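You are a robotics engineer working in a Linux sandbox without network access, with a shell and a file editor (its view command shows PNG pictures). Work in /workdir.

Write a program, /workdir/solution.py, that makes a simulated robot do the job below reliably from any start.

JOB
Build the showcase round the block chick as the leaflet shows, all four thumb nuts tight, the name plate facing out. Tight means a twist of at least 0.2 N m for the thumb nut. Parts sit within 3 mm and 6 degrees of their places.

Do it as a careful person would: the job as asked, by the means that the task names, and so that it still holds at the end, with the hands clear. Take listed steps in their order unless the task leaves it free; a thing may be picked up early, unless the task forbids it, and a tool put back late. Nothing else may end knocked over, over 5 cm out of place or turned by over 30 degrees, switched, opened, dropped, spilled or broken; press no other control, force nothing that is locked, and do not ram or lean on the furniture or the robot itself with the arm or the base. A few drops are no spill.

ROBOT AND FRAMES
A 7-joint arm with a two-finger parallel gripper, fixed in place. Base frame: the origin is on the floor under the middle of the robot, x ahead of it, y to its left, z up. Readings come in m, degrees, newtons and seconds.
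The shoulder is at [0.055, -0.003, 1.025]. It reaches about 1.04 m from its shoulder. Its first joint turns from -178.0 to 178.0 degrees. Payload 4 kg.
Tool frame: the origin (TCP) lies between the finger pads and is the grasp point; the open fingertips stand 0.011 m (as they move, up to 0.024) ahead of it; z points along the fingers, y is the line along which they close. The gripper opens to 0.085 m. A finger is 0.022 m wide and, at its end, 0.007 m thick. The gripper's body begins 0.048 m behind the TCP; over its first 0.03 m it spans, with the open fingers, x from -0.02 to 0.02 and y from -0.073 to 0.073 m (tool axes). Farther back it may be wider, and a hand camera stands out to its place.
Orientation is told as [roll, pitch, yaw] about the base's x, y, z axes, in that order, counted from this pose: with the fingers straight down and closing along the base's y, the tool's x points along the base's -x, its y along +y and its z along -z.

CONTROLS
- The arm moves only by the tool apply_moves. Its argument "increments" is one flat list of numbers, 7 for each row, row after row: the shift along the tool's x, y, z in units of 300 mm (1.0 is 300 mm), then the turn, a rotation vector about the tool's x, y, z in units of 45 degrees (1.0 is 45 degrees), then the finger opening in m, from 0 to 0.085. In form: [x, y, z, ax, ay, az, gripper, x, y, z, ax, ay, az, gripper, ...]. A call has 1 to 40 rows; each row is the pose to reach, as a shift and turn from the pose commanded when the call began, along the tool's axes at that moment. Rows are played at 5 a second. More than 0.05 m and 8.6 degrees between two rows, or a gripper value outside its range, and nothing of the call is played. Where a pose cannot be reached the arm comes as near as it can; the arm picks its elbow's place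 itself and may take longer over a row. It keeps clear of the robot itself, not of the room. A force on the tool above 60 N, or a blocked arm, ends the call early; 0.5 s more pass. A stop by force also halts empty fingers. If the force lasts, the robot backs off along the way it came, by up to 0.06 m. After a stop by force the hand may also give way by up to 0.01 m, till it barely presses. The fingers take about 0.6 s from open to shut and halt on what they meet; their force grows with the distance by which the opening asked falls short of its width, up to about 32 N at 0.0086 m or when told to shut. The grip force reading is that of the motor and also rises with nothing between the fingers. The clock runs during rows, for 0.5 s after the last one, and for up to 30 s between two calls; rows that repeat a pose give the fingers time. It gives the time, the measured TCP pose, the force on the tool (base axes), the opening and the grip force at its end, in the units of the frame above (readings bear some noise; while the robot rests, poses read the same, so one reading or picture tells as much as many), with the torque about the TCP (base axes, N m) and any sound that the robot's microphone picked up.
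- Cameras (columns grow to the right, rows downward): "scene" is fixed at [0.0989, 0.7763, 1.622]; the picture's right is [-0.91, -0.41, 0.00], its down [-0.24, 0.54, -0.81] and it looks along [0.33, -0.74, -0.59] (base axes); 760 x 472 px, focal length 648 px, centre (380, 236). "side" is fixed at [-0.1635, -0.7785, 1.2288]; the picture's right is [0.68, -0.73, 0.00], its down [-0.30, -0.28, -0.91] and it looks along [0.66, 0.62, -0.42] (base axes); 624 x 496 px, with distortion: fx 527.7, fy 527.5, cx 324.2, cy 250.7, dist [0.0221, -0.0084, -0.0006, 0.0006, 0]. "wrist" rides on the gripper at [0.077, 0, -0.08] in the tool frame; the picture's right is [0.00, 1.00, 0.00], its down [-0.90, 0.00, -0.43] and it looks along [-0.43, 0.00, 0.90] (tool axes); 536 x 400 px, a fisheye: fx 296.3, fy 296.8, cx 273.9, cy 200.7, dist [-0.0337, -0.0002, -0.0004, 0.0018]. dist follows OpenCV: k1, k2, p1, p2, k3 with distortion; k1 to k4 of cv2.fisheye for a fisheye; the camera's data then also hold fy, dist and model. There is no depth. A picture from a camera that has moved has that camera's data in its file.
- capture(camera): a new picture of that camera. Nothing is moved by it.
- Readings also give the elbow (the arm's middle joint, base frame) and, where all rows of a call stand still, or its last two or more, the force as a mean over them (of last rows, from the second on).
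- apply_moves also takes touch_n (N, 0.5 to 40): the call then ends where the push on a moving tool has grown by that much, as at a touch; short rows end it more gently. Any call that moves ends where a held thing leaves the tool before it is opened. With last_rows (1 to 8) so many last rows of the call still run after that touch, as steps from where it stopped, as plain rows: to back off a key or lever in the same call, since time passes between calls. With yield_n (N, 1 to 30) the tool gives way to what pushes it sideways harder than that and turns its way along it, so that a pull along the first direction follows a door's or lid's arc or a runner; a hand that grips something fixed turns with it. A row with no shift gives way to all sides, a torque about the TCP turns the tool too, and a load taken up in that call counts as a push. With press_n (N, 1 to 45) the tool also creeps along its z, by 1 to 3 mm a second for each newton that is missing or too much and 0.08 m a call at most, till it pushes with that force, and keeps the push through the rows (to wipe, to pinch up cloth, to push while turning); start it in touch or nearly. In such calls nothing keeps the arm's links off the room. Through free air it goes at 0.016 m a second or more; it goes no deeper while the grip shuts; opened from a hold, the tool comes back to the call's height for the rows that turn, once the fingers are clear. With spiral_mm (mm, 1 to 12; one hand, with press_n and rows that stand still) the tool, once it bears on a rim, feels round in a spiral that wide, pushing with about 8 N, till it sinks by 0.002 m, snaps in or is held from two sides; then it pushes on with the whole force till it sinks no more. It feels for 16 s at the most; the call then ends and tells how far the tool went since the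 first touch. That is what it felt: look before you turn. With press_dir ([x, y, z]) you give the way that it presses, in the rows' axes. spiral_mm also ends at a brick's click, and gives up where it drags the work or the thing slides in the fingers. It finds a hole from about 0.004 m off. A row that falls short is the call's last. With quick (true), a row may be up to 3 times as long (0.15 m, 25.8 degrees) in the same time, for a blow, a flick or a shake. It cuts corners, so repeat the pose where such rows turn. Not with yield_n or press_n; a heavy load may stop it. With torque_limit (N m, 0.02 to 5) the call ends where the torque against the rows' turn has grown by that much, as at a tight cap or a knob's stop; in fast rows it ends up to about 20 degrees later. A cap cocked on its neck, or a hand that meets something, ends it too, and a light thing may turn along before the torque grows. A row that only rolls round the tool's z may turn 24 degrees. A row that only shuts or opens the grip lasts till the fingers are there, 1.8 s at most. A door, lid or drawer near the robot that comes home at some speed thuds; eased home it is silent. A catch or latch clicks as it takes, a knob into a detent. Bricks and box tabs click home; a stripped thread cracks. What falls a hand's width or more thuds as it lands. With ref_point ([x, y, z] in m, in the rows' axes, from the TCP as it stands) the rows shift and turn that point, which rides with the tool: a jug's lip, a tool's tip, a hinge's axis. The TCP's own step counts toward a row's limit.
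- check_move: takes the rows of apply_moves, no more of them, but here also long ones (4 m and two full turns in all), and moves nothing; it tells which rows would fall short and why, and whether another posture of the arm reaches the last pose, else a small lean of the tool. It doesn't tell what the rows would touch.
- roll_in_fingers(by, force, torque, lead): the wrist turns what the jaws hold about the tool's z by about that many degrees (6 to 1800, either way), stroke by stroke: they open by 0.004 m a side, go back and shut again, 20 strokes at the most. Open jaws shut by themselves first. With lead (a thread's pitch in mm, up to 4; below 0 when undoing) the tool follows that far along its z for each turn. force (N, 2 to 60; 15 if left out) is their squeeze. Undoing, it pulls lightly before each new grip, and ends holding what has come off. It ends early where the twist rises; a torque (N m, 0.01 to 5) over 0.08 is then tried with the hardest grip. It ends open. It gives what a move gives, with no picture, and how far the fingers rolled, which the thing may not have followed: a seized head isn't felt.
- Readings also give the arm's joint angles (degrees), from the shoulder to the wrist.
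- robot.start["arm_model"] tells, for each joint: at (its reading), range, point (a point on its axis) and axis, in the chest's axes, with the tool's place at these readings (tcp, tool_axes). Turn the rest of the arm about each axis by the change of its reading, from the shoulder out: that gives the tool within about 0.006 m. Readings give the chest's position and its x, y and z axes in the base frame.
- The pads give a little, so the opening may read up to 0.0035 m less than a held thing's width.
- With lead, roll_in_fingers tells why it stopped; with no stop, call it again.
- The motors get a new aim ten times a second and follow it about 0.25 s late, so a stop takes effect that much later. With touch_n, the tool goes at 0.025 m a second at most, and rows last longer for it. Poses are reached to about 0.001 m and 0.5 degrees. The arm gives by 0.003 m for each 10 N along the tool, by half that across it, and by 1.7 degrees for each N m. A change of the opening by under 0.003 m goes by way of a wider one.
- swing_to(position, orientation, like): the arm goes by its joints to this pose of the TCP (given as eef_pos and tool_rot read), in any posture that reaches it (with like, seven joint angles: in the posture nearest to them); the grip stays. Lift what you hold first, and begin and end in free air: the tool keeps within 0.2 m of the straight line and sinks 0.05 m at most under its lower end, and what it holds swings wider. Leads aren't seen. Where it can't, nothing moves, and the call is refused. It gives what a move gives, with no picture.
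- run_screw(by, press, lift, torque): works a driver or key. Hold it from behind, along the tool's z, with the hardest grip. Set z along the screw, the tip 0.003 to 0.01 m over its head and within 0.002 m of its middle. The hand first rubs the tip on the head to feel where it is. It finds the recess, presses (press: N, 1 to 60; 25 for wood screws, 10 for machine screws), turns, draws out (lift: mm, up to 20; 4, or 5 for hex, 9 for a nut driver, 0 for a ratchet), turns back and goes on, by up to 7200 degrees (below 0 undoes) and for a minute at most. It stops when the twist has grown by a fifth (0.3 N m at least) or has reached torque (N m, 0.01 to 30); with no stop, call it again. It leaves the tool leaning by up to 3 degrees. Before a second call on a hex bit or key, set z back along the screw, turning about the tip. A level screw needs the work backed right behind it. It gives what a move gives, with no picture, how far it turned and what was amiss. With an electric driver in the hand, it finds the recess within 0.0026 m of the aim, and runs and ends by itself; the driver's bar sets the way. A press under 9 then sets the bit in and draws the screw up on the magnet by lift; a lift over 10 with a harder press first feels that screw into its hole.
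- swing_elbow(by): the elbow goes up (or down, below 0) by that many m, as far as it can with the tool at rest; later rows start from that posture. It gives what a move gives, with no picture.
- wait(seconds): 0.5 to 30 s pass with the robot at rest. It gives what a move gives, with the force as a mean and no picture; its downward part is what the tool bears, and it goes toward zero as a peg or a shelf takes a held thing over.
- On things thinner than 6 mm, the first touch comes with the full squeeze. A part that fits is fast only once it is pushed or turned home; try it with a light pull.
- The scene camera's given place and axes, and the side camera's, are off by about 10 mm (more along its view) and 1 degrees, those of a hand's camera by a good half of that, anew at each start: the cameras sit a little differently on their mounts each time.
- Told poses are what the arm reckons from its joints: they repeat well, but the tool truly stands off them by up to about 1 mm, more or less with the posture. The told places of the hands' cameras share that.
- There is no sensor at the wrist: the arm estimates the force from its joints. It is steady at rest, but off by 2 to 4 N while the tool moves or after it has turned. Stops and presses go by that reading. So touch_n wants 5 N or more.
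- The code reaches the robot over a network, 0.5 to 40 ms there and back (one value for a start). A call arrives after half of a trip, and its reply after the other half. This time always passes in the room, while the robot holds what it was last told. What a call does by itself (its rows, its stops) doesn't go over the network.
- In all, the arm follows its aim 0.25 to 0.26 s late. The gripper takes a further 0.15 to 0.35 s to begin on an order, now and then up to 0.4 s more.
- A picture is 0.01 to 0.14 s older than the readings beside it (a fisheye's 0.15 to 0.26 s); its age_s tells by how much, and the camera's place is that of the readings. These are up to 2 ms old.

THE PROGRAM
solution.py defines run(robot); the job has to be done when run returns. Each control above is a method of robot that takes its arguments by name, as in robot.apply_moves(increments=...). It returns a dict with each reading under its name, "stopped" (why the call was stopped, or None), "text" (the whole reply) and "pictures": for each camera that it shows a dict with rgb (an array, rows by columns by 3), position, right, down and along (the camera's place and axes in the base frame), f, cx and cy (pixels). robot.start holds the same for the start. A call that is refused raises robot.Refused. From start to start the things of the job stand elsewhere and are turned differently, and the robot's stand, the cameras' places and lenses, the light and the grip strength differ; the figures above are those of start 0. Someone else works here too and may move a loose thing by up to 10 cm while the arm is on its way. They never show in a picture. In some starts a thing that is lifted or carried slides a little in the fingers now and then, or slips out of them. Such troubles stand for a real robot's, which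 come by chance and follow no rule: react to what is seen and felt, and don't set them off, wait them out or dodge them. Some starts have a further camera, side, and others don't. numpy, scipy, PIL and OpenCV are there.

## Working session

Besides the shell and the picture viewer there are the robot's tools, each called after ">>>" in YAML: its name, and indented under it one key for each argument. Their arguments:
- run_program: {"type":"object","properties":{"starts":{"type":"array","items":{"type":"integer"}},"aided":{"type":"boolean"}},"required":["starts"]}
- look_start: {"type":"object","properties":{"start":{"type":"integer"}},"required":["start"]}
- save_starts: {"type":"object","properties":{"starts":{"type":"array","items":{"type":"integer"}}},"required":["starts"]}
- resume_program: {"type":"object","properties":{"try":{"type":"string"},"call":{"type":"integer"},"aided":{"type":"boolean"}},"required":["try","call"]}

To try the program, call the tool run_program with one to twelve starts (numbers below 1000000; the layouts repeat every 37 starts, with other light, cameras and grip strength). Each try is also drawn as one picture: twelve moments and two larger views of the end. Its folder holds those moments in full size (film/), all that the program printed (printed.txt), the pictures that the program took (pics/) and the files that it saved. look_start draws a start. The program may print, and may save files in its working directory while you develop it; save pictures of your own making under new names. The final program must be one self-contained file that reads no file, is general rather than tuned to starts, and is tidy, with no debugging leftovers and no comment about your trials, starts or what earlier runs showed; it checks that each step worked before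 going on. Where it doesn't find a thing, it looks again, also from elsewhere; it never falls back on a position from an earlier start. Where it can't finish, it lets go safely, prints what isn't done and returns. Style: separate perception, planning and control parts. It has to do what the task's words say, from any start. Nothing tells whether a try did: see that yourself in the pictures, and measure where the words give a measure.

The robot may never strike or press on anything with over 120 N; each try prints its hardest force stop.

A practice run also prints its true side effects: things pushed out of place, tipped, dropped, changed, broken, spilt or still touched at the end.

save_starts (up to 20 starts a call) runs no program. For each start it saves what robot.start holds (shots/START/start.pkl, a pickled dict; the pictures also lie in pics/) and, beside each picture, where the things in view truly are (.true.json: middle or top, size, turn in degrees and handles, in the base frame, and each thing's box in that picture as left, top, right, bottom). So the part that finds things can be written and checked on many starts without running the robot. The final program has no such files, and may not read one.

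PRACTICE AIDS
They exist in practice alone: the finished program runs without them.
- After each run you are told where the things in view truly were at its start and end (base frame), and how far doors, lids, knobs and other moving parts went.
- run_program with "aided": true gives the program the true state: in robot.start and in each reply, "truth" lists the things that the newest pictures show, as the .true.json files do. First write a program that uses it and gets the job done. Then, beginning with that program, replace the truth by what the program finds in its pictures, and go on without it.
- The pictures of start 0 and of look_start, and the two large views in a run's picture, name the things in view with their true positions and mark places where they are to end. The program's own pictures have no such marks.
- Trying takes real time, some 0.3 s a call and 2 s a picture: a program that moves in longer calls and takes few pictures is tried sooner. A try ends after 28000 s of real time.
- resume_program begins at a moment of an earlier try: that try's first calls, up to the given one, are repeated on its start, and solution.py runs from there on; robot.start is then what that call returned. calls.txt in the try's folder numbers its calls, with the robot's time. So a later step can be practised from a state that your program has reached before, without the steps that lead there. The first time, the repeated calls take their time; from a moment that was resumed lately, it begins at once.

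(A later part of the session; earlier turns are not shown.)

```bash
cd /workdir; ls runs/ | tail -30; for s in 15 210 212; do echo == $s; grep -n -i -E "lid|rod tip|probe|confirm" runs/033_start$s/log.txt | head -60 | cut -c1-220; done
```

```text
031_start2
031_start210
031_start33
031_start5
031_start66
031_start9
032_start212
032_start213
032_start214
032_start215
032_start216
032_start217
032_start218
032_start219
032_start220
032_start221
032_start222
032_start223
033_start14
033_start15
033_start200
033_start210
033_start212
033_start214
033_start217
033_start25
033_start3
033_start69
033_start88
033_start9
== 15
3:  21.7 c20   survey lid [807.8  91.5 750.4] y-45.0 t0.0 q0.99 ERR[ 1.8 -0.5  1.4] dy0.0
22:  45.8 c22   v11 confirm nut True q0.97/38 d [-0.8 -1.2  0. ] ERR[0.9 0.1 1.4]
29:  64.6 c32   v13 confirm base True q0.85/185 d [ 0.2 -0.6  0. ] ERR[ 1.  -0.7  1.4] dy0.0
35:  85.6 c46   v17 confirm bearing True q0.98/64 d [-0.1  0.5  0. ] ERR[ 1.7 -0.2  1.4]
42: 103.1 c60   v21 confirm bearing True q1.00/64 d [-0.2  0.2  0. ] ERR[ 1.3 -0.2  1.4]
45: 111.5 c65   v22 confirm base True q1.00/211 d [ 0.4 -0.7  0. ] ERR[ 0.9 -0.5  1.4] dy0.5
48: 120.2 c70   v23 confirm base True q0.68/186 d [-0.1 -0.1  0. ] ERR[ 0.8 -0.6  1.4] dy0.5
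52: 124.0 c72   v24 confirm turntable True q0.87/78 d [-0.5  0.5 -0. ] ERR[ 1.4 -0.4  1.9]
55: 133.2 c77   v25 confirm base True q0.99/214 d [ 0.   0.5 -0. ] ERR[ 0.8 -0.1  1.4] dy0.5
58: 140.2 c82   v26 confirm base True q0.96/189 d [ 0.1 -1.  -0. ] ERR[ 1.  -1.1  1.4] dy0.5
63: 143.6 c84   v27 confirm chick True q0.64/84 d [-1.1  1.9  0. ] ERR[-0.4  0.2 -1. ] dy1.5 TILT10
72: 173.0 c100   v32 confirm chick True q0.73/84 d [ 0.6 -0.2  0. ] ERR[ 1.1 -0.6  1.4] dy-0.2
75: 182.0 c105   v33 confirm base True q0.93/260 d [0.4 1.7 0. ] ERR[1.4 0.6 1.4] dy0.5
79: 189.6 c110   v34 confirm base True q0.90/258 d [-0.1 -0.3  0. ] ERR[1.3 0.3 1.4] dy0.5
83: 192.3 c112   v35 confirm post True q0.98/60 d [ 0.5 -0.  -0. ] ERR[ 1.2 -0.5  1.4] dy0.3
86: 200.5 c117   v36 confirm base True q0.94/323 d [-0.4 -0.3 -0. ] ERR[ 0.9 -0.1  1.4] dy0.6
87: 200.5 c117   v36 sight rod tip q1.00/17 [-0.5 -0.3  0. ] 
93: 213.2 c125   v39 confirm base True q0.90/223 d [-0.  -0.3  0. ] ERR[ 0.9 -0.3  1.4] dy0.5
97: 216.1 c127   v40 confirm post True q1.00/60 d [-0.1  0.1  0. ] ERR[0.1 0.4 1.4] dy0.3
100: 223.7 c132   v41 confirm base True q0.87/360 d [1.  0.1 0. ] ERR[ 1.9 -0.3  1.4] dy0.7
101: 223.7 c132   v41 sight rod tip q1.00/17 [-0.3  0.3 -0. ] 
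108: 237.4 c141   v44 confirm base True q0.82/281 d [-0.9 -0.1  0. ] ERR[ 1.  -0.3  1.4] dy0.7
112: 239.7 c143   v45 confirm post True q0.97/60 d [ 0.2 -0.2 -0. ] ERR[ 1.  -0.3  1.4] dy0.4
115: 247.7 c148   v46 confirm base True q0.89/345 d [1. 0. 0.] ERR[ 2.  -0.3  1.4] dy0.4
116: 247.7 c148   v46 sight rod tip q1.00/17 [-0.6  0.6 -0. ] 
124: 262.1 c157   v49 confirm base True q0.73/325 d [-0.   0.5 -0. ] ERR[2.  0.3 1.4] dy0.4
128: 266.0 c159   v50 confirm post True q0.78/60 d [-0.2 -0.5 -0. ] ERR[0.3 0.1 1.4] dy-0.6
131: 273.7 c164   v51 confirm base True q0.77/440 d [-1.2 -1.   0. ] ERR[ 0.8 -0.8  1.4] dy0.6
132: 273.7 c164   v51 sight rod tip q1.00/17 [-0.1  0.9 -0. ] 
138: 286.4 c172   v54 confirm base True q0.65/352 d [0.3 1.7 0. ] ERR[1.1 0.9 1.4] dy0.1
142: 289.3 c174   v55 confirm pane True q1.00/52 d [0.2 0.2 0. ] ERR[ 0.8 -0.2  0.9] dy0.0
145: 298.1 c179   v56 confirm base True q0.82/551 d [ 0.3 -1.2  0. ] ERR[ 1.5 -0.3  1.4] dy1.0
153: 311.6 c187   v59 confirm base True q0.81/559 d [-0.1  0.7  0. ] ERR[1.3 0.4 1.4] dy0.5
157: 314.8 c189   v60 confirm pane True q1.00/52 d [-0.   0.1  0. ] ERR[0.2 0.2 0.9] dy0.0
160: 323.9 c194   v61 confirm base True q0.83/610 d [0.6 0.5 0. ] ERR[1.9 0.9 1.4] dy0.6
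168: 337.5 c202   v64 confirm base True q0.82/579 d [-0.3 -0.7  0. ] ERR[1.5 0.2 1.4] dy0.6
172: 341.4 c204   v65 confirm pane True q0.98/52 d [-0.3 -0.1  0. ] ERR[ 0.3 -0.2  0.9] dy-0.1
175: 350.7 c209   v66 confirm base True q0.75/670 d [ 0.8 -0.   0. ] ERR[2.3 0.2 1.4] dy0.6
183: 364.6 c217   v69 confirm base True q0.71/607 d [-0.3  0.3  0. ] ERR[2.  0.4 1.4] dy0.6
187: 368.6 c219   v70 confirm pane True q1.00/52 d [-0.5 -0.2  0. ] ERR[-0.3  0.2  0.9] dy0.0
190: 377.2 c224   v71 confirm base True q0.71/712 d [-0.9  0.2  0. ] ERR[1.2 0.6 1.4] dy0.6
198: 391.1 c232   v74 confirm base True q0.60/642 d [ 0.3 -0.3  0. ] ERR[1.5 0.3 1.4] dy0.5
200: 391.1 c232 MOUNT lid cpu 35 real 872
201: 391.1 c232 GRASP lid lean 10 at [-0.  -2.5 39.3] open 51
202: 395.4 c234   v75 confirm lid True q0.90/126 d [-0.6  0.1  0. ] ERR[ 1.3 -0.4  1.4] dy-0.0
204: 404.8 c239   v76 hand lid q0.90/102 n1 tool d[-0.3  0.4 -0.1] r[ 0.2 -0.2 -0.1] ERR[0.1 0.1 1.5] dy-0.2
205: 404.8 c239   v76 confirm base True q0.74/241 d [ 0.8 -0.8  0. ] ERR[ 2.3 -0.5  1.4] dy0.7
206: 404.8 c239   v76 sight rod tip q1.00/16 [ 1.1 -0.3  0. ] 
207: 404.8 c239   v76 sight rod tip q1.00/17 [-0.2  1.9  0. ] 
208: 404.8 c239   v76 sight rod tip best q0.00 NONE 
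209: 404.8 c239   v76 sight rod tip best q0.00 NONE 
213: 409.8 c242    lower False lid 
214: 412.2 c245   v77 hand lid q0.94/102 n1 tool d[ 0.  -0.  -0.2] r[0.1 0.  0.1] ERR[ 1.3 -0.4  1.3] dy-0.0
215: 412.2 c245   v77 confirm base True q0.71/241 d [-0.1  0.5  0. ] ERR[ 2.2 -0.   1.4] dy0.7
216: 412.2 c245   v77 sight rod tip q1.00/16 [1.9 0.2 0. ] 
217: 412.2 c245   v77 sight rod tip best q0.94 NONE 
218: 412.2 c245   v77 sight rod tip best q0.00 NONE 
219: 412.2 c245   v77 sight rod tip best q0.00 NONE 
223: 417.2 c248    lower False lid 
224: 419.6 c251   v78 hand lid q0.91/102 n1 tool d[0.3 0.  0.2] r[ 0.1 -0.  -0. ] ERR[ 0.6 -0.1  1.4] dy-0.4
== 210
3:  21.8 c20   survey lid [806.6 160.2 749.5] y-45.1 t0.0 q0.95 ERR[ 0.6 -2.8  0.5] dy-0.1
22:  41.5 c22   v11 confirm nut True q0.95/39 d [ 0.6  0.5 -0. ] 
29:  60.7 c32   v13 confirm base True q0.76/180 d [-0.2 -1.6  0. ] ERR[-0.4 -2.5  0.5] dy-0.1
35:  82.4 c46   v17 confirm bearing True q0.98/64 d [ 0.4  1.2 -0. ] ERR[ 0.3 -0.7  0.5]
38:  90.7 c51   v18 confirm base True q0.92/166 d [-0.2  0.9  0. ] ERR[-0.8 -0.1  0.5] dy0.5
42:  98.7 c56   v19 confirm base True q0.64/180 d [ 1.1 -0.7  0. ] ERR[ 0.2 -0.9  0.5] dy0.4
46: 102.3 c58   v20 confirm turntable True q0.96/79 d [-0.4  1.  -0. ] ERR[-0.4 -2.2  1. ]
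49: 111.3 c63   v21 confirm base True q0.93/173 d [-0.5  1.1  0. ] ERR[-0.3  0.2  0.5] dy0.3
52: 118.0 c68   v22 confirm base True q0.58/196 d [ 0.5 -1.4  0. ] ERR[ 0.2 -1.2  0.5] dy0.5
56: 122.4 c70   v23 confirm chick True q0.67/81 d [-1.1  1.1  0. ] ERR[-0.9  0.1  0.5] dy-0.1
59: 132.2 c75   v24 confirm base True q0.95/257 d [0.1 1.  0. ] ERR[ 0.3 -0.2  0.5] dy0.5
63: 139.8 c80   v25 confirm base True q0.72/260 d [ 0.2 -0.3  0. ] ERR[ 0.4 -0.5  0.5] dy0.3
67: 142.4 c82   v26 confirm post True q1.00/60 d [ 1.4 -0.7 -0. ] ERR[ 0.3 -1.4  0.5] dy-0.3
70: 150.7 c87   v27 confirm base True q0.89/266 d [-1.   0.5  0. ] ERR[-0.5  0.   0.5] dy0.3
71: 150.7 c87   v27 sight rod tip q1.00/17 [-0.4 -0.8  0. ] 
77: 163.2 c95   v30 confirm base True q0.75/224 d [-0.2 -1.1  0. ] ERR[-0.7 -1.1  0.5] dy0.6
81: 166.1 c97   v31 confirm post True q0.88/60 d [ 1.1 -0.5 -0. ] ERR[-0.1 -1.4  0.5] dy0.1
84: 173.6 c102   v32 confirm base True q0.88/368 d [ 1.4 -0.4  0. ] ERR[ 0.7 -1.5  0.5] dy0.4
85: 173.6 c102   v32 sight rod tip q0.88/17 [-0.5  0.4  0. ] 
91: 186.5 c110   v35 confirm base True q0.78/276 d [-0.7  0.3  0. ] ERR[ 0.  -1.2  0.5] dy0.4
95: 188.7 c112   v36 confirm post True q0.95/60 d [ 1.  -0.8 -0. ] ERR[ 0.8 -0.8  0.5] dy-0.2
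98: 196.8 c117   v37 confirm base True q0.87/334 d [0.5 1.3 0. ] ERR[0.6 0.1 0.5] dy0.5
99: 196.8 c117   v37 sight rod tip q0.76/17 [ 0.1 -0.7  0. ] 
105: 204.1 c123   v38 confirm base True q0.90/338 d [ 0.1 -0.1  0. ] ERR[ 0.7 -0.   0.5] dy0.5
106: 204.1 c123   v38 sight rod tip q0.88/17 [ 0.2  0.1 -0. ] 
112: 211.1 c129   v39 confirm base True q0.81/338 d [ 0.6 -0.   0. ] ERR[ 1.2 -0.   0.5] dy0.5
113: 211.1 c129   v39 sight rod tip q0.88/17 [-0.1 -0.5  0. ] 
119: 218.1 c135   v40 confirm base True q0.82/339 d [-0.3 -0.1  0. ] ERR[ 0.9 -0.1  0.5] dy0.5
120: 218.1 c135   v40 sight rod tip q0.94/17 [-0.2  0.   0. ] 
126: 225.1 c141   v41 confirm base True q0.87/341 d [-0.2 -0.2  0. ] ERR[ 0.7 -0.4  0.5] dy0.5
127: 225.1 c141   v41 sight rod tip q1.00/17 [-0.  -0.2  0. ] 
132: 235.1 c146    lower True post probe in tool [-1.1  0.   0. ]
133: 237.8 c149   v44 confirm base True q0.62/334 d [-0.3  0.6  0. ] ERR[0.4 0.3 0.5] dy0.5
137: 240.9 c151   v45 confirm post True q0.60/60 d [ 0.5 -1.3 -0. ] ERR[ 0.1 -1.5  0.5] dy0.0
140: 249.1 c156   v46 confirm base True q0.84/391 d [ 0.3 -0.8  0. ] ERR[ 0.7 -0.5  0.5] dy0.4
141: 249.1 c156   v46 sight rod tip q1.00/17 [-0.3  0.3 -0. ] 
148: 263.3 c165   v49 confirm base True q0.57/382 d [-0.3  0.3  0. ] ERR[ 0.2 -0.1  0.5] dy-0.5
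152: 267.3 c167   v50 confirm pane True q0.79/52 d [ 2.1 -0.4  0. ] ERR[-0.1  0.   0. ] dy-0.0
155: 276.0 c172   v51 confirm base True q0.74/563 d [-1.   0.3  0. ] ERR[-0.6  0.1  0.5] dy0.4
163: 289.7 c180   v54 confirm base True q0.53/562 d [0.3 0.3 0. ] ERR[-0.4  0.4  0.5] dy0.3
167: 292.7 c182   v55 confirm pane True q1.00/52 d [ 1.5 -0.4  0. ] ERR[-0.7 -0.2  0. ] dy-0.1
170: 301.8 c187   v56 confirm base True q0.80/614 d [ 1.4 -0.6  0. ] ERR[ 1.  -0.2  0.5] dy0.4
178: 315.4 c195   v59 confirm base True q0.56/586 d [-0.2  0.4  0. ] ERR[0.8 0.2 0.5] dy0.5
182: 319.4 c197   v60 confirm pane True q1.00/52 d [ 0.8 -1.1  0. ] ERR[-0.3 -0.1  0. ] dy-0.1
185: 328.5 c202   v61 confirm base True q0.67/672 d [ 0.3 -0.2  0. ] ERR[1.2 0.  0.5] dy0.4
193: 342.2 c210   v64 confirm base True q0.57/608 d [-0.4 -0.   0. ] ERR[ 0.8 -0.   0.6] dy0.4
197: 346.3 c212   v65 confirm pane True q1.00/52 d [ 1.3 -2.2 -0. ] ERR[-1.  -0.6  0. ] dy-0.2
200: 355.0 c217   v66 confirm base True q0.67/715 d [-0.6 -0.7  0. ] ERR[ 0.1 -0.7  0.6] dy0.2
208: 368.6 c225   v69 confirm base True q0.55/651 d [-0.5  1.1  0. ] ERR[-0.3  0.4  0.6] dy0.3
210: 368.6 c225 MOUNT lid cpu 29 real 866
211: 368.6 c225 GRASP lid lean 10 at [-0.  -2.5 39.3] open 51
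212: 373.0 c227   v70 confirm lid True q0.91/127 d [-0.7  1.5  0. ] ERR[-0.1 -1.4  0.5] dy-0.0
214: 382.0 c232   v71 hand lid q0.74/103 n9 tool d[ 0.1  0.6 -0.4] r[-0.1 -0.3 -0.2] ERR[ 0.5 -0.7  1. ] dy-0.1
215: 382.0 c232   v71 confirm base True q0.61/240 d [ 2.  -0.4  0. ] ERR[ 1.7 -0.   0.6] dy0.4
216: 382.0 c232   v71 sight rod tip best q1.00 NONE 
217: 382.0 c232   v71 sight rod tip q1.00/17 [0.2 1.5 0. ] 
218: 382.0 c232   v71 sight rod tip best q0.00 NONE 
219: 382.0 c232   v71 sight rod tip best q0.00 NONE 
223: 387.0 c235    lower False lid 
224: 389.4 c238   v72 hand lid q0.91/103 n1 tool d[ 0.3  0.4 -0.1] r[ 0.  -0.1  0. ] ERR[ 0.2 -1.4  1.5] dy-0.2
== 212
3:  24.2 c20   survey lid [806.8  90.7 750.4] y-45.0 t0.0 q0.98 ERR[ 0.8 -1.3  1.4] dy-0.0
21:  45.9 c22   v11 confirm base True q0.83/188 d [-0.7  0.5  0. ] ERR[-1.  -0.   1.4] dy0.0
27:  67.8 c36   v15 confirm bearing True q0.98/64 d [0.1 0.4 0. ] ERR[-0.4  0.2  1.4]
30:  76.7 c41   v16 confirm base True q0.97/184 d [ 0.   0.2 -0. ] ERR[ 0.2 -0.1  1.4] dy0.1
33:  85.0 c46   v17 confirm base True q0.87/181 d [-0.4  0.5  0. ] ERR[-0.1  0.5  1.4] dy0.2
37:  88.6 c48   v18 confirm turntable True q0.62/78 d [-0.9  1.4 -0. ] ERR[-0.7 -0.1  1.9]
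44: 106.5 c62   v22 confirm turntable True q0.83/78 d [-0.3 -0.8 -0. ] ERR[-0.1 -1.2  1.9]
47: 115.8 c67   v23 confirm base True q0.85/222 d [ 0.7 -1.3  0. ] ERR[ 0.6 -0.8  1.4] dy0.1
50: 122.7 c72   v24 confirm base True q0.97/186 d [-0.9 -0.3  0. ] ERR[-0.3 -1.1  1.4] dy0.2
54: 126.3 c74   v25 confirm chick True q0.69/88 d [-0.3  0.3  0. ] ERR[ 0.1 -0.6  1.4] dy-0.5
57: 134.7 c79   v26 confirm base True q0.98/261 d [ 1.7  1.1 -0. ] ERR[1.4 0.  1.4] dy0.1
61: 141.5 c84   v27 confirm base True q0.93/264 d [-0.7 -0.  -0. ] ERR[ 0.7 -0.   1.4] dy0.1
65: 144.2 c86   v28 confirm post True q0.88/60 d [ 1.1 -0.9 -0. ] ERR[ 0.5 -1.4  1.4] dy-0.8
68: 152.7 c91   v29 confirm base True q0.94/332 d [-0.   0.2  0. ] ERR[0.6 0.2 1.4] dy0.3
69: 152.7 c91   v29 sight rod tip q1.00/16 [ 0.1 -0.4  0. ] 
75: 166.0 c99   v32 confirm base True q0.86/223 d [-0.3 -0.8  0. ] ERR[ 0.3 -0.6  1.4] dy0.2
79: 168.9 c101   v33 confirm post True q0.88/60 d [ 0.6 -0.9 -0. ] ERR[-0.4 -0.7  1.4] dy-0.3
82: 176.5 c106   v34 confirm base True q0.86/363 d [1.3 0.2 0. ] ERR[ 1.6 -0.4  1.4] dy0.2
83: 176.5 c106   v34 sight rod tip q1.00/16 [-0.7  0.2  0. ] 
89: 189.8 c114   v37 confirm base True q0.75/277 d [-0.4  0.1  0. ] ERR[ 1.3 -0.3  1.4] dy-0.0
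93: 192.2 c116   v38 confirm post True q0.88/60 d [ 0.4 -0.3 -0. ] ERR[-0.1 -0.5  1.4] dy0.7
96: 200.2 c121   v39 confirm base True q0.90/350 d [-0.1 -0.2 -0. ] ERR[ 1.2 -0.5  1.4] dy-0.1
97: 200.2 c121   v39 sight rod tip q0.81/16 [ 0.1  0.5 -0. ] 
103: 207.6 c127   v40 confirm base True q0.90/350 d [0.3 0.7 0. ] ERR[1.5 0.2 1.4] dy-0.0
104: 207.6 c127   v40 sight rod tip q1.00/16 [ 0.7  0.2 -0. ] 
110: 214.7 c133   v41 confirm base True q0.88/348 d [-0.2 -0.5  0. ] ERR[ 1.3 -0.3  1.4] dy-0.1
111: 214.7 c133   v41 sight rod tip q0.88/16 [-0.2  1.9 -0. ] 
117: 222.0 c139   v42 confirm base True q0.90/350 d [-0.5  0.6  0. ] ERR[0.8 0.3 1.4] dy-0.1
118: 222.0 c139   v42 sight rod tip q0.88/16 [-0.7 -0.2  0. ] 
124: 229.2 c145   v43 confirm base True q0.91/349 d [0.3 0.2 0. ] ERR[1.1 0.5 1.4] dy-0.0
125: 229.2 c145   v43 sight rod tip q0.71/17 [-0.3  0.4 -0. ] 
130: 239.3 c150    lower True post probe in tool [-1.1  0.  -0. ]
131: 242.1 c153   v46 confirm base True q0.77/326 d [ 0.1 -0.2  0. ] ERR[1.1 0.3 1.4] dy-0.0
135: 245.2 c155   v47 confirm post True q0.80/60 d [ 0.1 -1.  -0. ] ERR[-0.6 -0.5  1.4] dy-0.3
138: 253.1 c160   v48 confirm base True q0.88/400 d [-0.1  0.2  0. ] ERR[1.  0.5 1.4] dy-0.0
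139: 253.1 c160   v48 sight rod tip q1.00/16 [-0.3  0.2 -0. ] 
145: 266.3 c168   v51 confirm base True q0.72/389 d [ 0.4 -0.1  0. ] ERR[1.4 0.4 1.4] dy-0.2
149: 270.2 c170   v52 confirm pane True q1.00/52 d [0.7 0.4 0. ] ERR[-0.1 -0.   0.9] dy-0.1
152: 278.9 c175 PRINT pane: it has slid in the fingers; trying again
168: 297.9 c187   v57 confirm base True q0.79/550 d [-1.1  0.2  0. ] ERR[0.3 0.5 1.4] dy0.0
176: 311.9 c195   v60 confirm base True q0.66/557 d [-0.2  0.1  0. ] ERR[0.1 0.6 1.4] dy-0.0
180: 315.2 c197   v61 confirm pane True q0.98/52 d [ 0.5 -0.2  0. ] ERR[-0.8  0.2  0.9] dy-0.1
183: 324.4 c202   v62 confirm base True q0.86/601 d [ 1.  -0.2  0. ] ERR[1.2 0.5 1.4] dy-0.0
191: 337.7 c210   v65 confirm base True q0.69/587 d [0.1 0.2 0. ] ERR[1.2 0.7 1.4] dy-0.1
195: 341.6 c212   v66 confirm pane True q1.00/52 d [-0.7 -0.5 -0. ] ERR[-1.3 -0.4  0.9] dy-0.2
198: 350.8 c217   v67 confirm base True q0.81/660 d [-0.3 -0.   0. ] ERR[1.  0.6 1.4] dy0.1
206: 364.5 c225   v70 confirm base True q0.65/606 d [ 0.3 -0.1  0. ] ERR[1.2 0.5 1.4] dy0.1
210: 368.5 c227   v71 confirm pane True q1.00/52 d [-0.2 -0.3  0. ] ERR[-1.1  0.4  0.9] dy-0.1
213: 377.1 c232   v72 confirm base True q0.71/700 d [-1.4  0.4  0. ] ERR[-0.2  1.   1.4] dy-0.1
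221: 391.0 c240   v75 confirm base True q0.71/634 d [ 0.1 -0.1  0. ] ERR[-0.1  0.9  1.4] dy0.0
223: 391.0 c240 MOUNT lid cpu 32 real 879
224: 391.0 c240 GRASP lid lean 10 at [-0.  -2.5 39.3] open 51
225: 395.4 c242   v76 confirm lid True q0.97/129 d [-0.9  1.  -0. ] ERR[-0.1 -0.3  1.4] dy0.1
227: 404.9 c247   v77 hand lid q0.91/101 n1 tool d[ 0.6  0.3 -0.3] r[ 0.  -0.1 -0.4] ERR[-0.1 -0.3  1.6] dy-0.4
228: 404.9 c247   v77 confirm base True q0.72/242 d [ 1.9 -0.6  0. ] ERR[1.9 0.2 1.4] dy0.3
229: 404.9 c247   v77 sight rod tip q1.00/16 [1.4 0.9 0. ] 
230: 404.9 c247   v77 sight rod tip best q0.94 NONE 
231: 404.9 c247   v77 sight rod tip best q0.00 NONE 
232: 404.9 c247   v77 sight rod tip best q0.00 NONE 
236: 410.0 c250    lower False lid 
```

```bash
cd /workdir; cat src/60_job.py
```

```text
# ======================================================================== the job

# Where the camera looks in the tray's frame (m), the hand's heading against the tray, and its lean.
SURVEY = [(-0.24, 0, 0, 15), (0.08, -0.03, 0, -15), (0.3, 0, -10, 10),
          (0.3, -0.04, -90, 15), (0.1, -0.04, -90, 15), (-0.1, -0.04, -90, 10), (-0.3, -0.04, -90, 15),
          (-0.28, 0, -160, 5), (-0.04, 0, -180, -15), (0.2, 0, -180, 20)]
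# Where a part that stands on the rim of its seat is tried next (mm).
PROBES = [(0, 0), (0, 0), (1.1, 0), (0, 1.1), (-1.1, 0), (0, -1.1), (1.3, 1.3), (-1.3, -1.3), (-1.3, 1.3), (1.3, -1.3),
          (2.5, 0), (0, 2.5), (-2.5, 0), (0, -2.5)]
RACK_PROBES = [0, 0.8, -0.8, 1.6, -1.6, 2.4, -2.4]
TRIES = 8
THREAD_PITCH = 1.0 * MM
FULL_TURN = 2300  # enough to bring a nut down on the lid
STROKE = 276
JAMMED, FIRM_TWIST, TIGHT = 0.9, 0.4, 0.22  # N m
NUT_TRAVEL = 5.5 * MM


class Unfinished(Exception):
    """The job can't go on."""


class OffTheRod(Exception):
    """The fingers don't find the nut that was left on a rod."""


class Builder:
    def __init__(self, robot):
        self.robot, self.arm = robot, Arm(robot)
        self.scene = Scene(rough_tray(robot.start["pictures"]["scene"]))
        self.planned, self.done = [], []
        self.lost, self.just_found, self.setbacks = [], None, 0

    def room(self, but=None):
        return Room(self.scene, self.scene.without(but))

    def spots(self, part):
        return spot_targets(Room(self.scene, self.scene.without(part) + self.planned), part)

    def look(self):
        return self.arm.look(self.scene.camera)

    # ---------------------------------------------------------------- finding things

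    def view_from(self, target, heading, lean, height):
        arm, room = self.arm, self.room()
        with suppress(OutOfReach):
            tool = room.over(viewpoint(target, heading, lean, height), arm.load)
            arm.travel(room, tool, None if arm.part else WIDEST)
        return self.look()

    def views_round(self, target, height):
        heading, turn = yaw_of(self.arm.tool), -np.sign(self.arm.roll + 0.1)
        for angle, lean in ((0, 20), (45, -5), (90, 10)):
            yield self.view_from(target, heading + turn * angle, lean, height)

    def tour(self, shift=0.0):
        tray = self.scene.tray.pose
        stations = [(carry(tray, (u + shift, v + shift, 0)), yaw_of(tray) + heading, lean, 0.31)
                    for u, v, heading, lean in SURVEY]
        ends = [abs(roll_of(viewpoint(*stations[k])) - self.arm.roll) for k in (0, -1)]
        return [self.view_from(*station) for station in stations[::1 if ends[0] < ends[1] else -1]]

    def survey(self):
        scene = self.scene
        for shift in (0, 0.03, -0.03):
            views = self.tour(shift)
            if not scene.calibrated:
                scene.calibrate(views)
            if scene.calibrated:
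                first_sight = not scene.parts
                scene.take_stock(views)
                if first_sight:
                    scene.recalibrate(views)
                if not scene.missing():
                    return scene.add_holders()
        raise Unfinished("not found: " + ", ".join(shape.name for shape in scene.missing()))

    def search(self, part):
        """Finds a part anew: round the place where it was last seen, then all over the tray."""
        scene, last_seen = self.scene, part.position
        on_mat = np.array([*last_seen[:2], scene.tray.position[2]])
        views = list(self.views_round(on_mat, 0.33 if part.riders else 0.27))
        for shift in (0, 0.03, None):
            found = scene.find_again(part, views)
            far_off = np.linalg.norm((part.position - last_seen)[:2]) > 0.06
            if found and (part.fallen or (far_off and part.shape in NUTS + PLATES)):
                found = scene.find_again(part, views + list(self.views_round(part.middle, 0.22))) or part.fallen
            if found:
                break
            if shift is None:
                raise Unfinished(f"the {part.shape.name} can't be found")
            views = views[:3] + self.tour(shift)
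        self.just_found = part

    def seen_in(self, seat, shape):
        """The pose at which pictures show a part in its seat: from where the hand is, else from other sides."""
        scene, base_seen = self.scene, False
        for last in (False, True):
            for view in chain([self.look()], self.views_round(carry(scene.base.pose, seat.local[:3, 3]), 0.24)):
                base_seen |= scene.confirm(scene.base, view)
                place = scene.sight(shape, seat.local, view)
                if place is not None:
                    return place
            if base_seen or last:
                raise Setback("it isn't in its place")
            self.search(scene.base)

    # ---------------------------------------------------------------- taking and leaving a part

    def approach(self, part, grasp, opening):
        """Takes the hand to just short of a grasp, and gives a picture from there that shows the part as expected."""
        if grasp is None:
            raise Setback("there is no room to grasp it")
        self.arm.travel(self.room(), stand_off(footing(self.scene, part) @ grasp), opening)
        view = self.look()
        as_known = self.scene.confirm(part, view) and not (part.shape is NUT and hole_shows(part, view))
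        if not as_known and part is not self.just_found:
            raise Setback("it doesn't lie as it did")
        return view

    def grasp(self, part, grasp, opening, settled=None):
        """Brings the fingers round the part, where a last picture shows it, and shuts them on it.

        settled: the grasp once the part has come round to the pads, if they meet it askew.
        """
        arm, scene, width = self.arm, self.scene, GRIPS[part.shape].width
        self.approach(part, grasp, opening)
        self.just_found, goal = None, footing(scene, part) @ grasp
        arm.move(backed(goal, STAND_OFF - 0.015))
        if not any(arm.feel(goal, 0.005, 8) or distance(arm.tool, goal) < 1.5 * MM for _ in range(2)):
            arm.move(backed(arm.command, STAND_OFF))
            raise Setback("something is in the fingers' way")
        arm.set_grip(0.0)
        if not max(width - 4 * MM, width / 2) < arm.opening < (opening if part.fallen else width + 3 * MM):
            arm.release(opening)
            raise Setback("the fingers didn't shut on it")
        miss = inverse(arm.tool) @ goal
        miss = pose(miss[:3, 3] * (1, 0, 1)) @ about("y", turn_between(arm.tool, goal)[1])
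        part.home = part.home if part.fallen else part.pose
        arm.hold(part, miss @ inverse(grasp if settled is None else settled))

    def placing(self, part, targets):
        return best_placing(self.room(part), GRIPS[part.shape], inverse(self.arm.in_hand), targets, self.arm.roll)

    def hover(self, targets):
        """Carries the held part over the best of the targets, and gives the pose at which it is to be left."""
        arm, part = self.arm, self.arm.part
        _, number, turn = self.placing(part, targets)
        place = part.home if turn is None else targets[number][0] @ turn
        for _ in range(3):
            arm.travel(self.room(part), raised(place, 0.045) @ inverse(arm.in_hand))
            before = part.pose
            if not arm.look_at_load(self.look()) or mismatch(part.shape, before, part.pose) < 6 * MM:
                break
        return place

    def set_down(self, targets=None):
        """Leaves the held part on a free spot; a pane, the lid and the name plate where they came from."""
        arm, part = self.arm, self.arm.part
        place = self.hover([] if part.shape in (PANE, LID, PLATE) else targets or self.spots(part))
        rack = HOLDERS[part.shape].height if part.shape in (PANE, PLATE) else np.inf
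        for probe in RACK_PROBES:
            if self.sink(place @ pose((0, probe * MM, 0)), -1.5 * MM, 3 * MM, 6, 4 * MM) < 0.6 * rack:
                arm.release(GRIPS[part.shape].released)
                part.pose, part.fallen = place, tilt_of(place) > 45
                return
            arm.move(raised(arm.command, 0.012))
        raise Setback("it doesn't go into the rack")

    def regrip(self, pane, target):
        """Stands the held pane on the mat between slack fingers, and takes it anew by the middle of its top."""
        arm, slack = self.arm, GRIPS[PANE].width + 5 * MM
        place = self.hover(self.spots(pane))
        spare = carry(place @ inverse(arm.in_hand), hand_corners(0, 0))[..., 2].min() - place[2, 3] - 3 * MM
        self.sink(place, -np.clip(spare, 1.5 * MM, 0.045), 3 * MM, 12, -np.inf)
        for _ in range(3):
            pane.pose = place
            grasp = best_grasp(self.room(pane), pane, target, arm.roll)[1]
            if grasp is None:
                raise Setback("there is no room to grasp it")
            if (place @ grasp)[:3, 1] @ arm.tool[:3, 1] < 0:
                grasp = about("z", 180) @ grasp
            arm.let_be()
            arm.set_grip(slack)
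            arrived = arm.play(way_to_top(place, arm.command, place @ grasp) + [place @ grasp])
            arm.set_grip(0.0)
            if not arrived or arm.opening < GRIPS[PANE].width / 2:
                arm.release(GRIPS[PANE].released)
                raise Setback("it got out from between the fingers")
            arm.hold(pane, inverse(arm.tool) @ place)
            before, place = place, see_between_fingers(pane, self.look(), self.scene.without(pane))
            arm.hold(pane, inverse(arm.tool) @ place)
            if distance(before, place) < 5 * MM:
                break

    def pick_up(self, part):
        """Pinches a fallen part where the fingers can get at it, and lifts it gently.

        Gives the places that it can be taken to: upright ones, or for a post that can't be stood up at once, others.
        """
        arm, spots = self.arm, self.spots(part)
        ways = [(spots, steepest) for steepest in (60, STEEPEST)]
        if part.shape is POST:
            ways.insert(2 if part.pinches else 1, (lying_targets(self.room(part), part), 120))
        for targets, steepest in ways:
            plan = best_pinch(self.scene, part, targets, steepest)
            if plan:
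                break
        else:
            raise Setback("it lies where the fingers can't get at it")
        part.pose, before, after, opening = plan
        part.pinches.append(part.pose @ before)
        if part.shape is POST:
            _, number, turn = best_placing(self.room(part), GRIPS[POST], after, targets, arm.roll)
            part.home = targets[number][0] @ turn
        inward = (part.middle - (part.pose @ before)[:3, 3]) * (1, 1, 0)
        self.grasp(part, before, opening, after)
        askew = np.linalg.norm(turn_between(before, after))
        arm.move(shifted(arm.command, 0.07 * UP + inward / np.linalg.norm(inward) * askew * 0.5 * MM), 0.007)
        return targets

    def relocate(self, part, targets=None):
        if part.fallen:
            targets = self.pick_up(part)
        else:
            self.grasp(part, *best_grasp(self.room(part), part, targets or self.spots(part), self.arm.roll)[1:])
        self.set_down(targets)
        if part.shape is CHICK:  # which way it faces shows best when it stands free
            self.search(part)

    def tip_over(self, part):
        """Brings a nut or the name plate a quarter turn nearer to upright, or else to where there is room for that."""
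        arm, (turn, targets) = self.arm, turning_places(self.room(part), part)
        if turn is None and not targets:
            raise Setback("there is no room to tip it over")
        if turn is None:
            self.relocate(part, targets)
        else:
            tools = turn @ quarter_turn(part.shape)
            self.grasp(part, tools[0], GRIPS[part.shape].wide)
            *rows, last = arm.command @ inverse(tools[0]) @ tools[1:]
            if not arm.play(arm.line(arm.command, rows[0], 0.01) + rows + rows[-1:]):
                raise Setback("the hand was stopped")
            arm.feel(raised(last, -MM), 2 * MM, 6)
            arm.release(GRIPS[part.shape].released)
        self.search(part)

    def fetch(self, part, seat):
        """Takes the part for its seat. A fallen one is first stood up, a small one that lies awkwardly is moved."""
        scene = self.scene
        target = [(scene.base.pose @ seat.local, seat.depth + 5 * MM)]
        for _ in range(12):
            if part.shape in TIPPING:
                self.tip_over(part)
                continue
            if part.fallen and part.shape is PANE:
                self.pick_up(part)
            if part.held:
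                return self.regrip(part, target)
            if not part.fallen:
                cost, grasp, opening = best_grasp(self.room(part), part, target, self.arm.roll, plain=part.shape is NUT)
                if part.shape is PLATE and not read_plate(part, self.approach(part, grasp, opening)):
                    continue
                steady = tilt_of(part.pose) < 4 and not scene.on_rim(part)
                if part.shape not in (NUT, BEARING, CHICK) or (steady and cost < 6):
                    return self.grasp(part, grasp, opening)
            self.relocate(part)
        raise Setback("there is no room to grasp it")

    # ---------------------------------------------------------------- putting a part in

    def aim(self, part, seat, turn):
        """Looks at the held part and at its seat from close by, and gives the seat's pose."""
        arm, scene, room = self.arm, self.scene, self.room(part)
        tool = raised(scene.base.pose @ seat.local @ turn, seat.depth + 0.04) @ inverse(arm.in_hand)
        if part.shape is not PLATE:
            back = 0.03 + 2 * MM * tilt_of(tool @ DOWN) * (part.shape is LID)  # the lid hides more as the hand leans
            tool = room.over(shifted(tool, carry(about("z", yaw_of(tool)), (back, 0, 0))), arm.load)
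        arm.travel(room, tool)
        view = self.look()
        if not arm.look_at_load(view) and self.setbacks < 2:
            raise Setback("it can't be made out in the fingers")
        slid = distance(arm.in_hand, arm.taken_as) > (2.5 if part.shape is NUT else 12) * MM
        if slid or np.linalg.norm(turn_between(arm.in_hand, arm.taken_as)) > 8:
            raise Setback("it has slid in the fingers")
        place = scene.locate(seat, view)
        if place is None:
            self.lost.append(scene.base)
            raise Setback("its seat isn't where it was")
        return place @ turn

    def sink(self, place, level, step, force, enough):
        """Lowers the held part towards a pose, to a level over it; gives the height that it reached.

        After a touch it pushes again, till it is down far enough or that gains nothing.
        """
        arm, part, up = self.arm, self.arm.part, place[:3, 2] if tilt_of(place) < 45 else UP

        def height():
            return (part.position - place[:3, 3]) @ up

        for push in range(6):
            before = height()
            levels = np.linspace(before, level, 2 + int(abs(before - level) / step))[1:]
            rows = [reaching(shifted(place, each * up) @ inverse(arm.in_hand), foot_of(arm.load)) for each in levels]
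            if arm.play(rows, touch_n=force) or height() < enough or (push and before - height() < MM):
                break
        return height()

    def lower(self, part, place, depth):
        """Lowers the held part into its seat; False if it stands on something or is turned in the fingers by that."""
        arm, home = self.arm, 30 * MM if part.shape in (POST, PANE) else min(8 * MM, 0.55 * depth)

        def turned():
            return part.shape in (POST, PANE, LID) and arm.load_has_turned(self.look(), self.scene.without(part))

        if part.shape in (POST, PANE):
            if self.sink(place, depth - 7 * MM, 2 * MM, 6, depth - 5 * MM) > depth - 4 * MM or turned():
                return False
            self.sink(place, -2 * MM, 4 * MM, 10, 3 * MM)
        else:
            height = self.sink(place, -2 * MM, 2 * MM, 6 if part.shape in (NUT, LID) else 8, min(2 * MM, home))
            if height > home and part.shape is PLATE:
                arm.seek()
        return part.position[2] - place[2, 3] < home and not turned()

    def gauge(self, place, depth):
        """How much higher than expected a rod's tip is, as felt with the held nut off its middle."""
        arm, start = self.arm, self.arm.command
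        excess = self.sink(shifted(place, 3.5 * MM * arm.tool[:3, 1]), -2 * MM, 2 * MM, 6, -np.inf) - depth
        arm.move(start, 0.01)
        return excess if 0.5 * MM < excess < 4 * MM else 0

    def insert(self, part, seat):
        """Puts the held part into its seat, trying round about where it doesn't go in at once.

        Gives how much higher than expected the seat was felt to be.
        """
        arm, excess = self.arm, 0
        turn = self.placing(part, [(self.scene.base.pose @ seat.local, seat.depth + 5 * MM)])[2]
        if turn is None:
            raise Setback("it can't be put in as it is held")
        for misses, probe in enumerate(PROBES):
            place = self.aim(part, seat, turn) @ pose((*np.multiply(probe, MM), excess))
            margin = 26 * MM if part.shape is PANE else 8 * MM
            entry = reaching(place @ pose((seat.depth + margin) * UP) @ inverse(arm.in_hand), foot_of(arm.load))
            arm.travel(self.room(part), entry)
            if self.lower(part, place, seat.depth):
                return excess
            if part.shape is NUT:
                self.turn_nut(part, -20, 0)  # frees a thread that has caught
            arm.move(reaching(raised(arm.command, entry[2, 3] - arm.command[2, 3]), foot_of(arm.load)), 0.01)
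            if part.shape is NUT and not misses:
                excess = self.gauge(place, seat.depth)
        raise Setback("it doesn't go in")

    # ---------------------------------------------------------------- the nuts

    def turn_nut(self, nut, angle, press):
        """Turns the held nut clockwise about its own axis, pressed down a little."""
        start = self.arm.command
        self.arm.play([raised(swung(start, -each, nut.position), -press - THREAD_PITCH * each / 360)
                       for each in np.linspace(0, angle, int(abs(angle) / 8) + 2)], torque_limit=JAMMED)

    def run_down(self, place, turned):
        """Spins the nut down its rod with a light grip, and tightens it; False if it doesn't get tight."""
        arm, grip = self.arm, GRIPS[NUT]
        light, slack = grip.width - 5 * MM, grip.width + 8 * MM
        tool = raised(place, -THREAD_PITCH * turned / 360) @ grip.grasp(0, 3.5 * MM, 0, 0)
        tool = swung(tool, STROKE / 2 - roll_of(tool), place[:3, 3])
        arm.travel(self.room(), reaching(raised(tool, 0.015), np.zeros(3)), grip.released)
        if not any(arm.feel(tool, 0.005, 8) or distance(arm.tool, tool) < 2 * MM for _ in range(2)):
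            raise OffTheRod
        arm.set_grip(light)
        while turned < 2 * FULL_TURN:
            if abs(arm.opening - grip.width) > 3 * MM:
                raise OffTheRod
            stroke = min(STROKE, FULL_TURN + 20 - turned) if turned < FULL_TURN else STROKE
            free = arm.spin(stroke, torque_limit=JAMMED)
            turned += stroke
            if turned >= FULL_TURN or not free:
                arm.spin(min(-1, arm.roll - 90), regrip=slack)
                if self.tighten(slack):
                    return True
            arm.grip = light
            arm.spin(min(-1, arm.roll - STROKE / 2), THREAD_PITCH * stroke / 360 * (turned < FULL_TURN), regrip=slack)
        return False

    def tighten(self, slack):
        """Twists the nut till several strokes have met enough torque; short ones, in which the reading holds steady."""
        stops = 0
        self.arm.twist(36, slack, FIRM_TWIST)
        for stroke in range(12):
            stops += self.arm.twist(12, slack, TIGHT)
            if stops == 4 or (stroke == 5 and not stops):
                break
        return stops == 4

    def screw(self, place, turned):
        try:
            return self.run_down(place, turned)
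        finally:
            self.arm.release(GRIPS[NUT].released)

    # ---------------------------------------------------------------- the steps

    def persist(self, part, action):
        """Tries an action on a part till it works. After a setback it sets down its load and seeks what is lost."""
        for self.setbacks in range(TRIES):
            try:
                if self.arm.part and self.arm.part.shape is not PANE:
                    self.set_down()
                while self.lost:
                    if not self.lost[-1].held:
                        self.search(self.lost[-1])
                    self.lost.pop()
                return action()
            except (Setback, self.robot.Refused) as setback:
                print(f"{part.shape.name}: {setback}; trying again")
                if part in self.scene.parts and part not in self.lost:
                    self.lost.insert(0, part)
        raise Unfinished(f"the {part.shape.name} went wrong {TRIES} times")

    def make_room(self):
        """Slides the base to where all of the job is in reach, after moving small parts that would be in the way."""
        scene = self.scene
        place, in_the_way = best_base_place(scene)
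        case = finished_case(place)
        for nut in scene.all(NUT):
            room = Room(scene, [scene.tray, *scene.holders, *scene.all(PLATE), *case])
            later = 0 if nut in in_the_way else best_grasp(room, nut, spot_targets(room, nut), 0)[0]
            if later > 5 and best_grasp(self.room(nut), nut, self.spots(nut), 0)[0] < later - 2:
                in_the_way.append(nut)
        self.planned = case[:1]
        for part in in_the_way:
            self.persist(part, lambda: self.relocate(part))
        self.planned, origin = [], scene.base.pose
        if distance(place, origin) > 5 * MM:
            self.persist(scene.base, lambda: self.slide_base(origin, place))

    def slide_base(self, origin, place):
        """Slides the base by its pin, unless it is no longer where the move was planned from."""
        base, arm, grip = self.scene.base, self.arm, GRIPS[BASE]
        if distance(base.pose, origin) > 5 * MM:
            return
        room, grasps = self.room(base), [grip.grasp(heading, *grip.styles[0][2:]) for heading in grip.headings]
        tools = [base.pose @ grasp for grasp in grasps]
        costs = [room.cost(tool, 0.03, grip.width, NOTHING) + abs(roll_of(tool) - arm.roll) / 300 for tool in tools]
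        self.grasp(base, grasps[np.argmin(costs)], 0.03)
        arm.feel(shifted(arm.command, (place[:3, 3] - base.position) * (1, 1, 0)), 0.004, 20)
        arm.release(0.04)
        self.search(base)

    def mount(self, part, seat):
        """Takes a part to its seat, leaves it there, and sees that it is in."""
        arm, scene, turned, excess = self.arm, self.scene, 0, 0
        self.fetch(part, seat)
        try:
            excess = self.insert(part, seat)
            if part.shape is NUT:
                turned = np.clip(arm.roll + STROKE / 2, 120, STROKE)
                self.turn_nut(part, turned, MM)
        except Slip:
            if np.linalg.norm((scene.base.pose @ seat.local)[:2, 3] - part.position[:2]) > 0.04:
                raise
        arm.release(GRIPS[part.shape].released)
        place = raised(self.seen_in(seat, part.shape), excess)
        scene.parts.remove(part)
        scene.base.riders.append((part.shape, raised(seat.local, -NUT_TRAVEL if part.shape is NUT else 0)))
        return place, turned

    def fill(self, seat, part):
        """Mounts the part, and screws it down if it is a nut; False if that doesn't get tight."""
        for _ in range(3):
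            place, turned = self.persist(part, lambda: self.mount(part, seat))
            with suppress(OffTheRod):
                return part.shape is not NUT or self.persist(part, lambda: self.screw(place, turned))
            print("nut: it isn't on its rod; trying again")
            self.scene.base.riders.pop()
            self.scene.parts.append(part)
            self.lost.append(part)
        raise Unfinished("a nut doesn't stay on its rod")

    def build(self):
        self.survey()
        self.make_room()
        for shape, seats in LEAFLET:
            base = self.scene.base.pose
            for seat in sorted(seats, key=lambda seat: -np.linalg.norm(carry(base, seat.local[:3, 3]) - SHOULDER)):
                part = min(self.scene.all(shape), key=lambda part: np.linalg.norm(part.position - SHOULDER))
                if self.fill(seat, part):
                    self.done.append(seat)

    def withdraw(self):
        """Sets a part that is still held down, and takes the hand clear of the work."""
        arm = self.arm
        if arm.part:
            self.set_down()
        arm.move(reaching(raised(self.room().over(arm.command), 0.06), np.zeros(3)))


def run(robot):
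    builder = Builder(robot)
    try:
        builder.build()
    except Exception as trouble:  # whatever stops the job, the hand has to let go safely
        print(f"Stopped: {trouble}.")
    try:
        builder.withdraw()
    except (Setback, robot.Refused) as trouble:
        print(f"The hand couldn't withdraw: {trouble}.")
    undone = [shape.name for shape, seats in LEAFLET for seat in seats if seat not in builder.done]
    print(f"Not in place or not tight: {', '.join(undone)}." if undone else "The showcase is built.")
```

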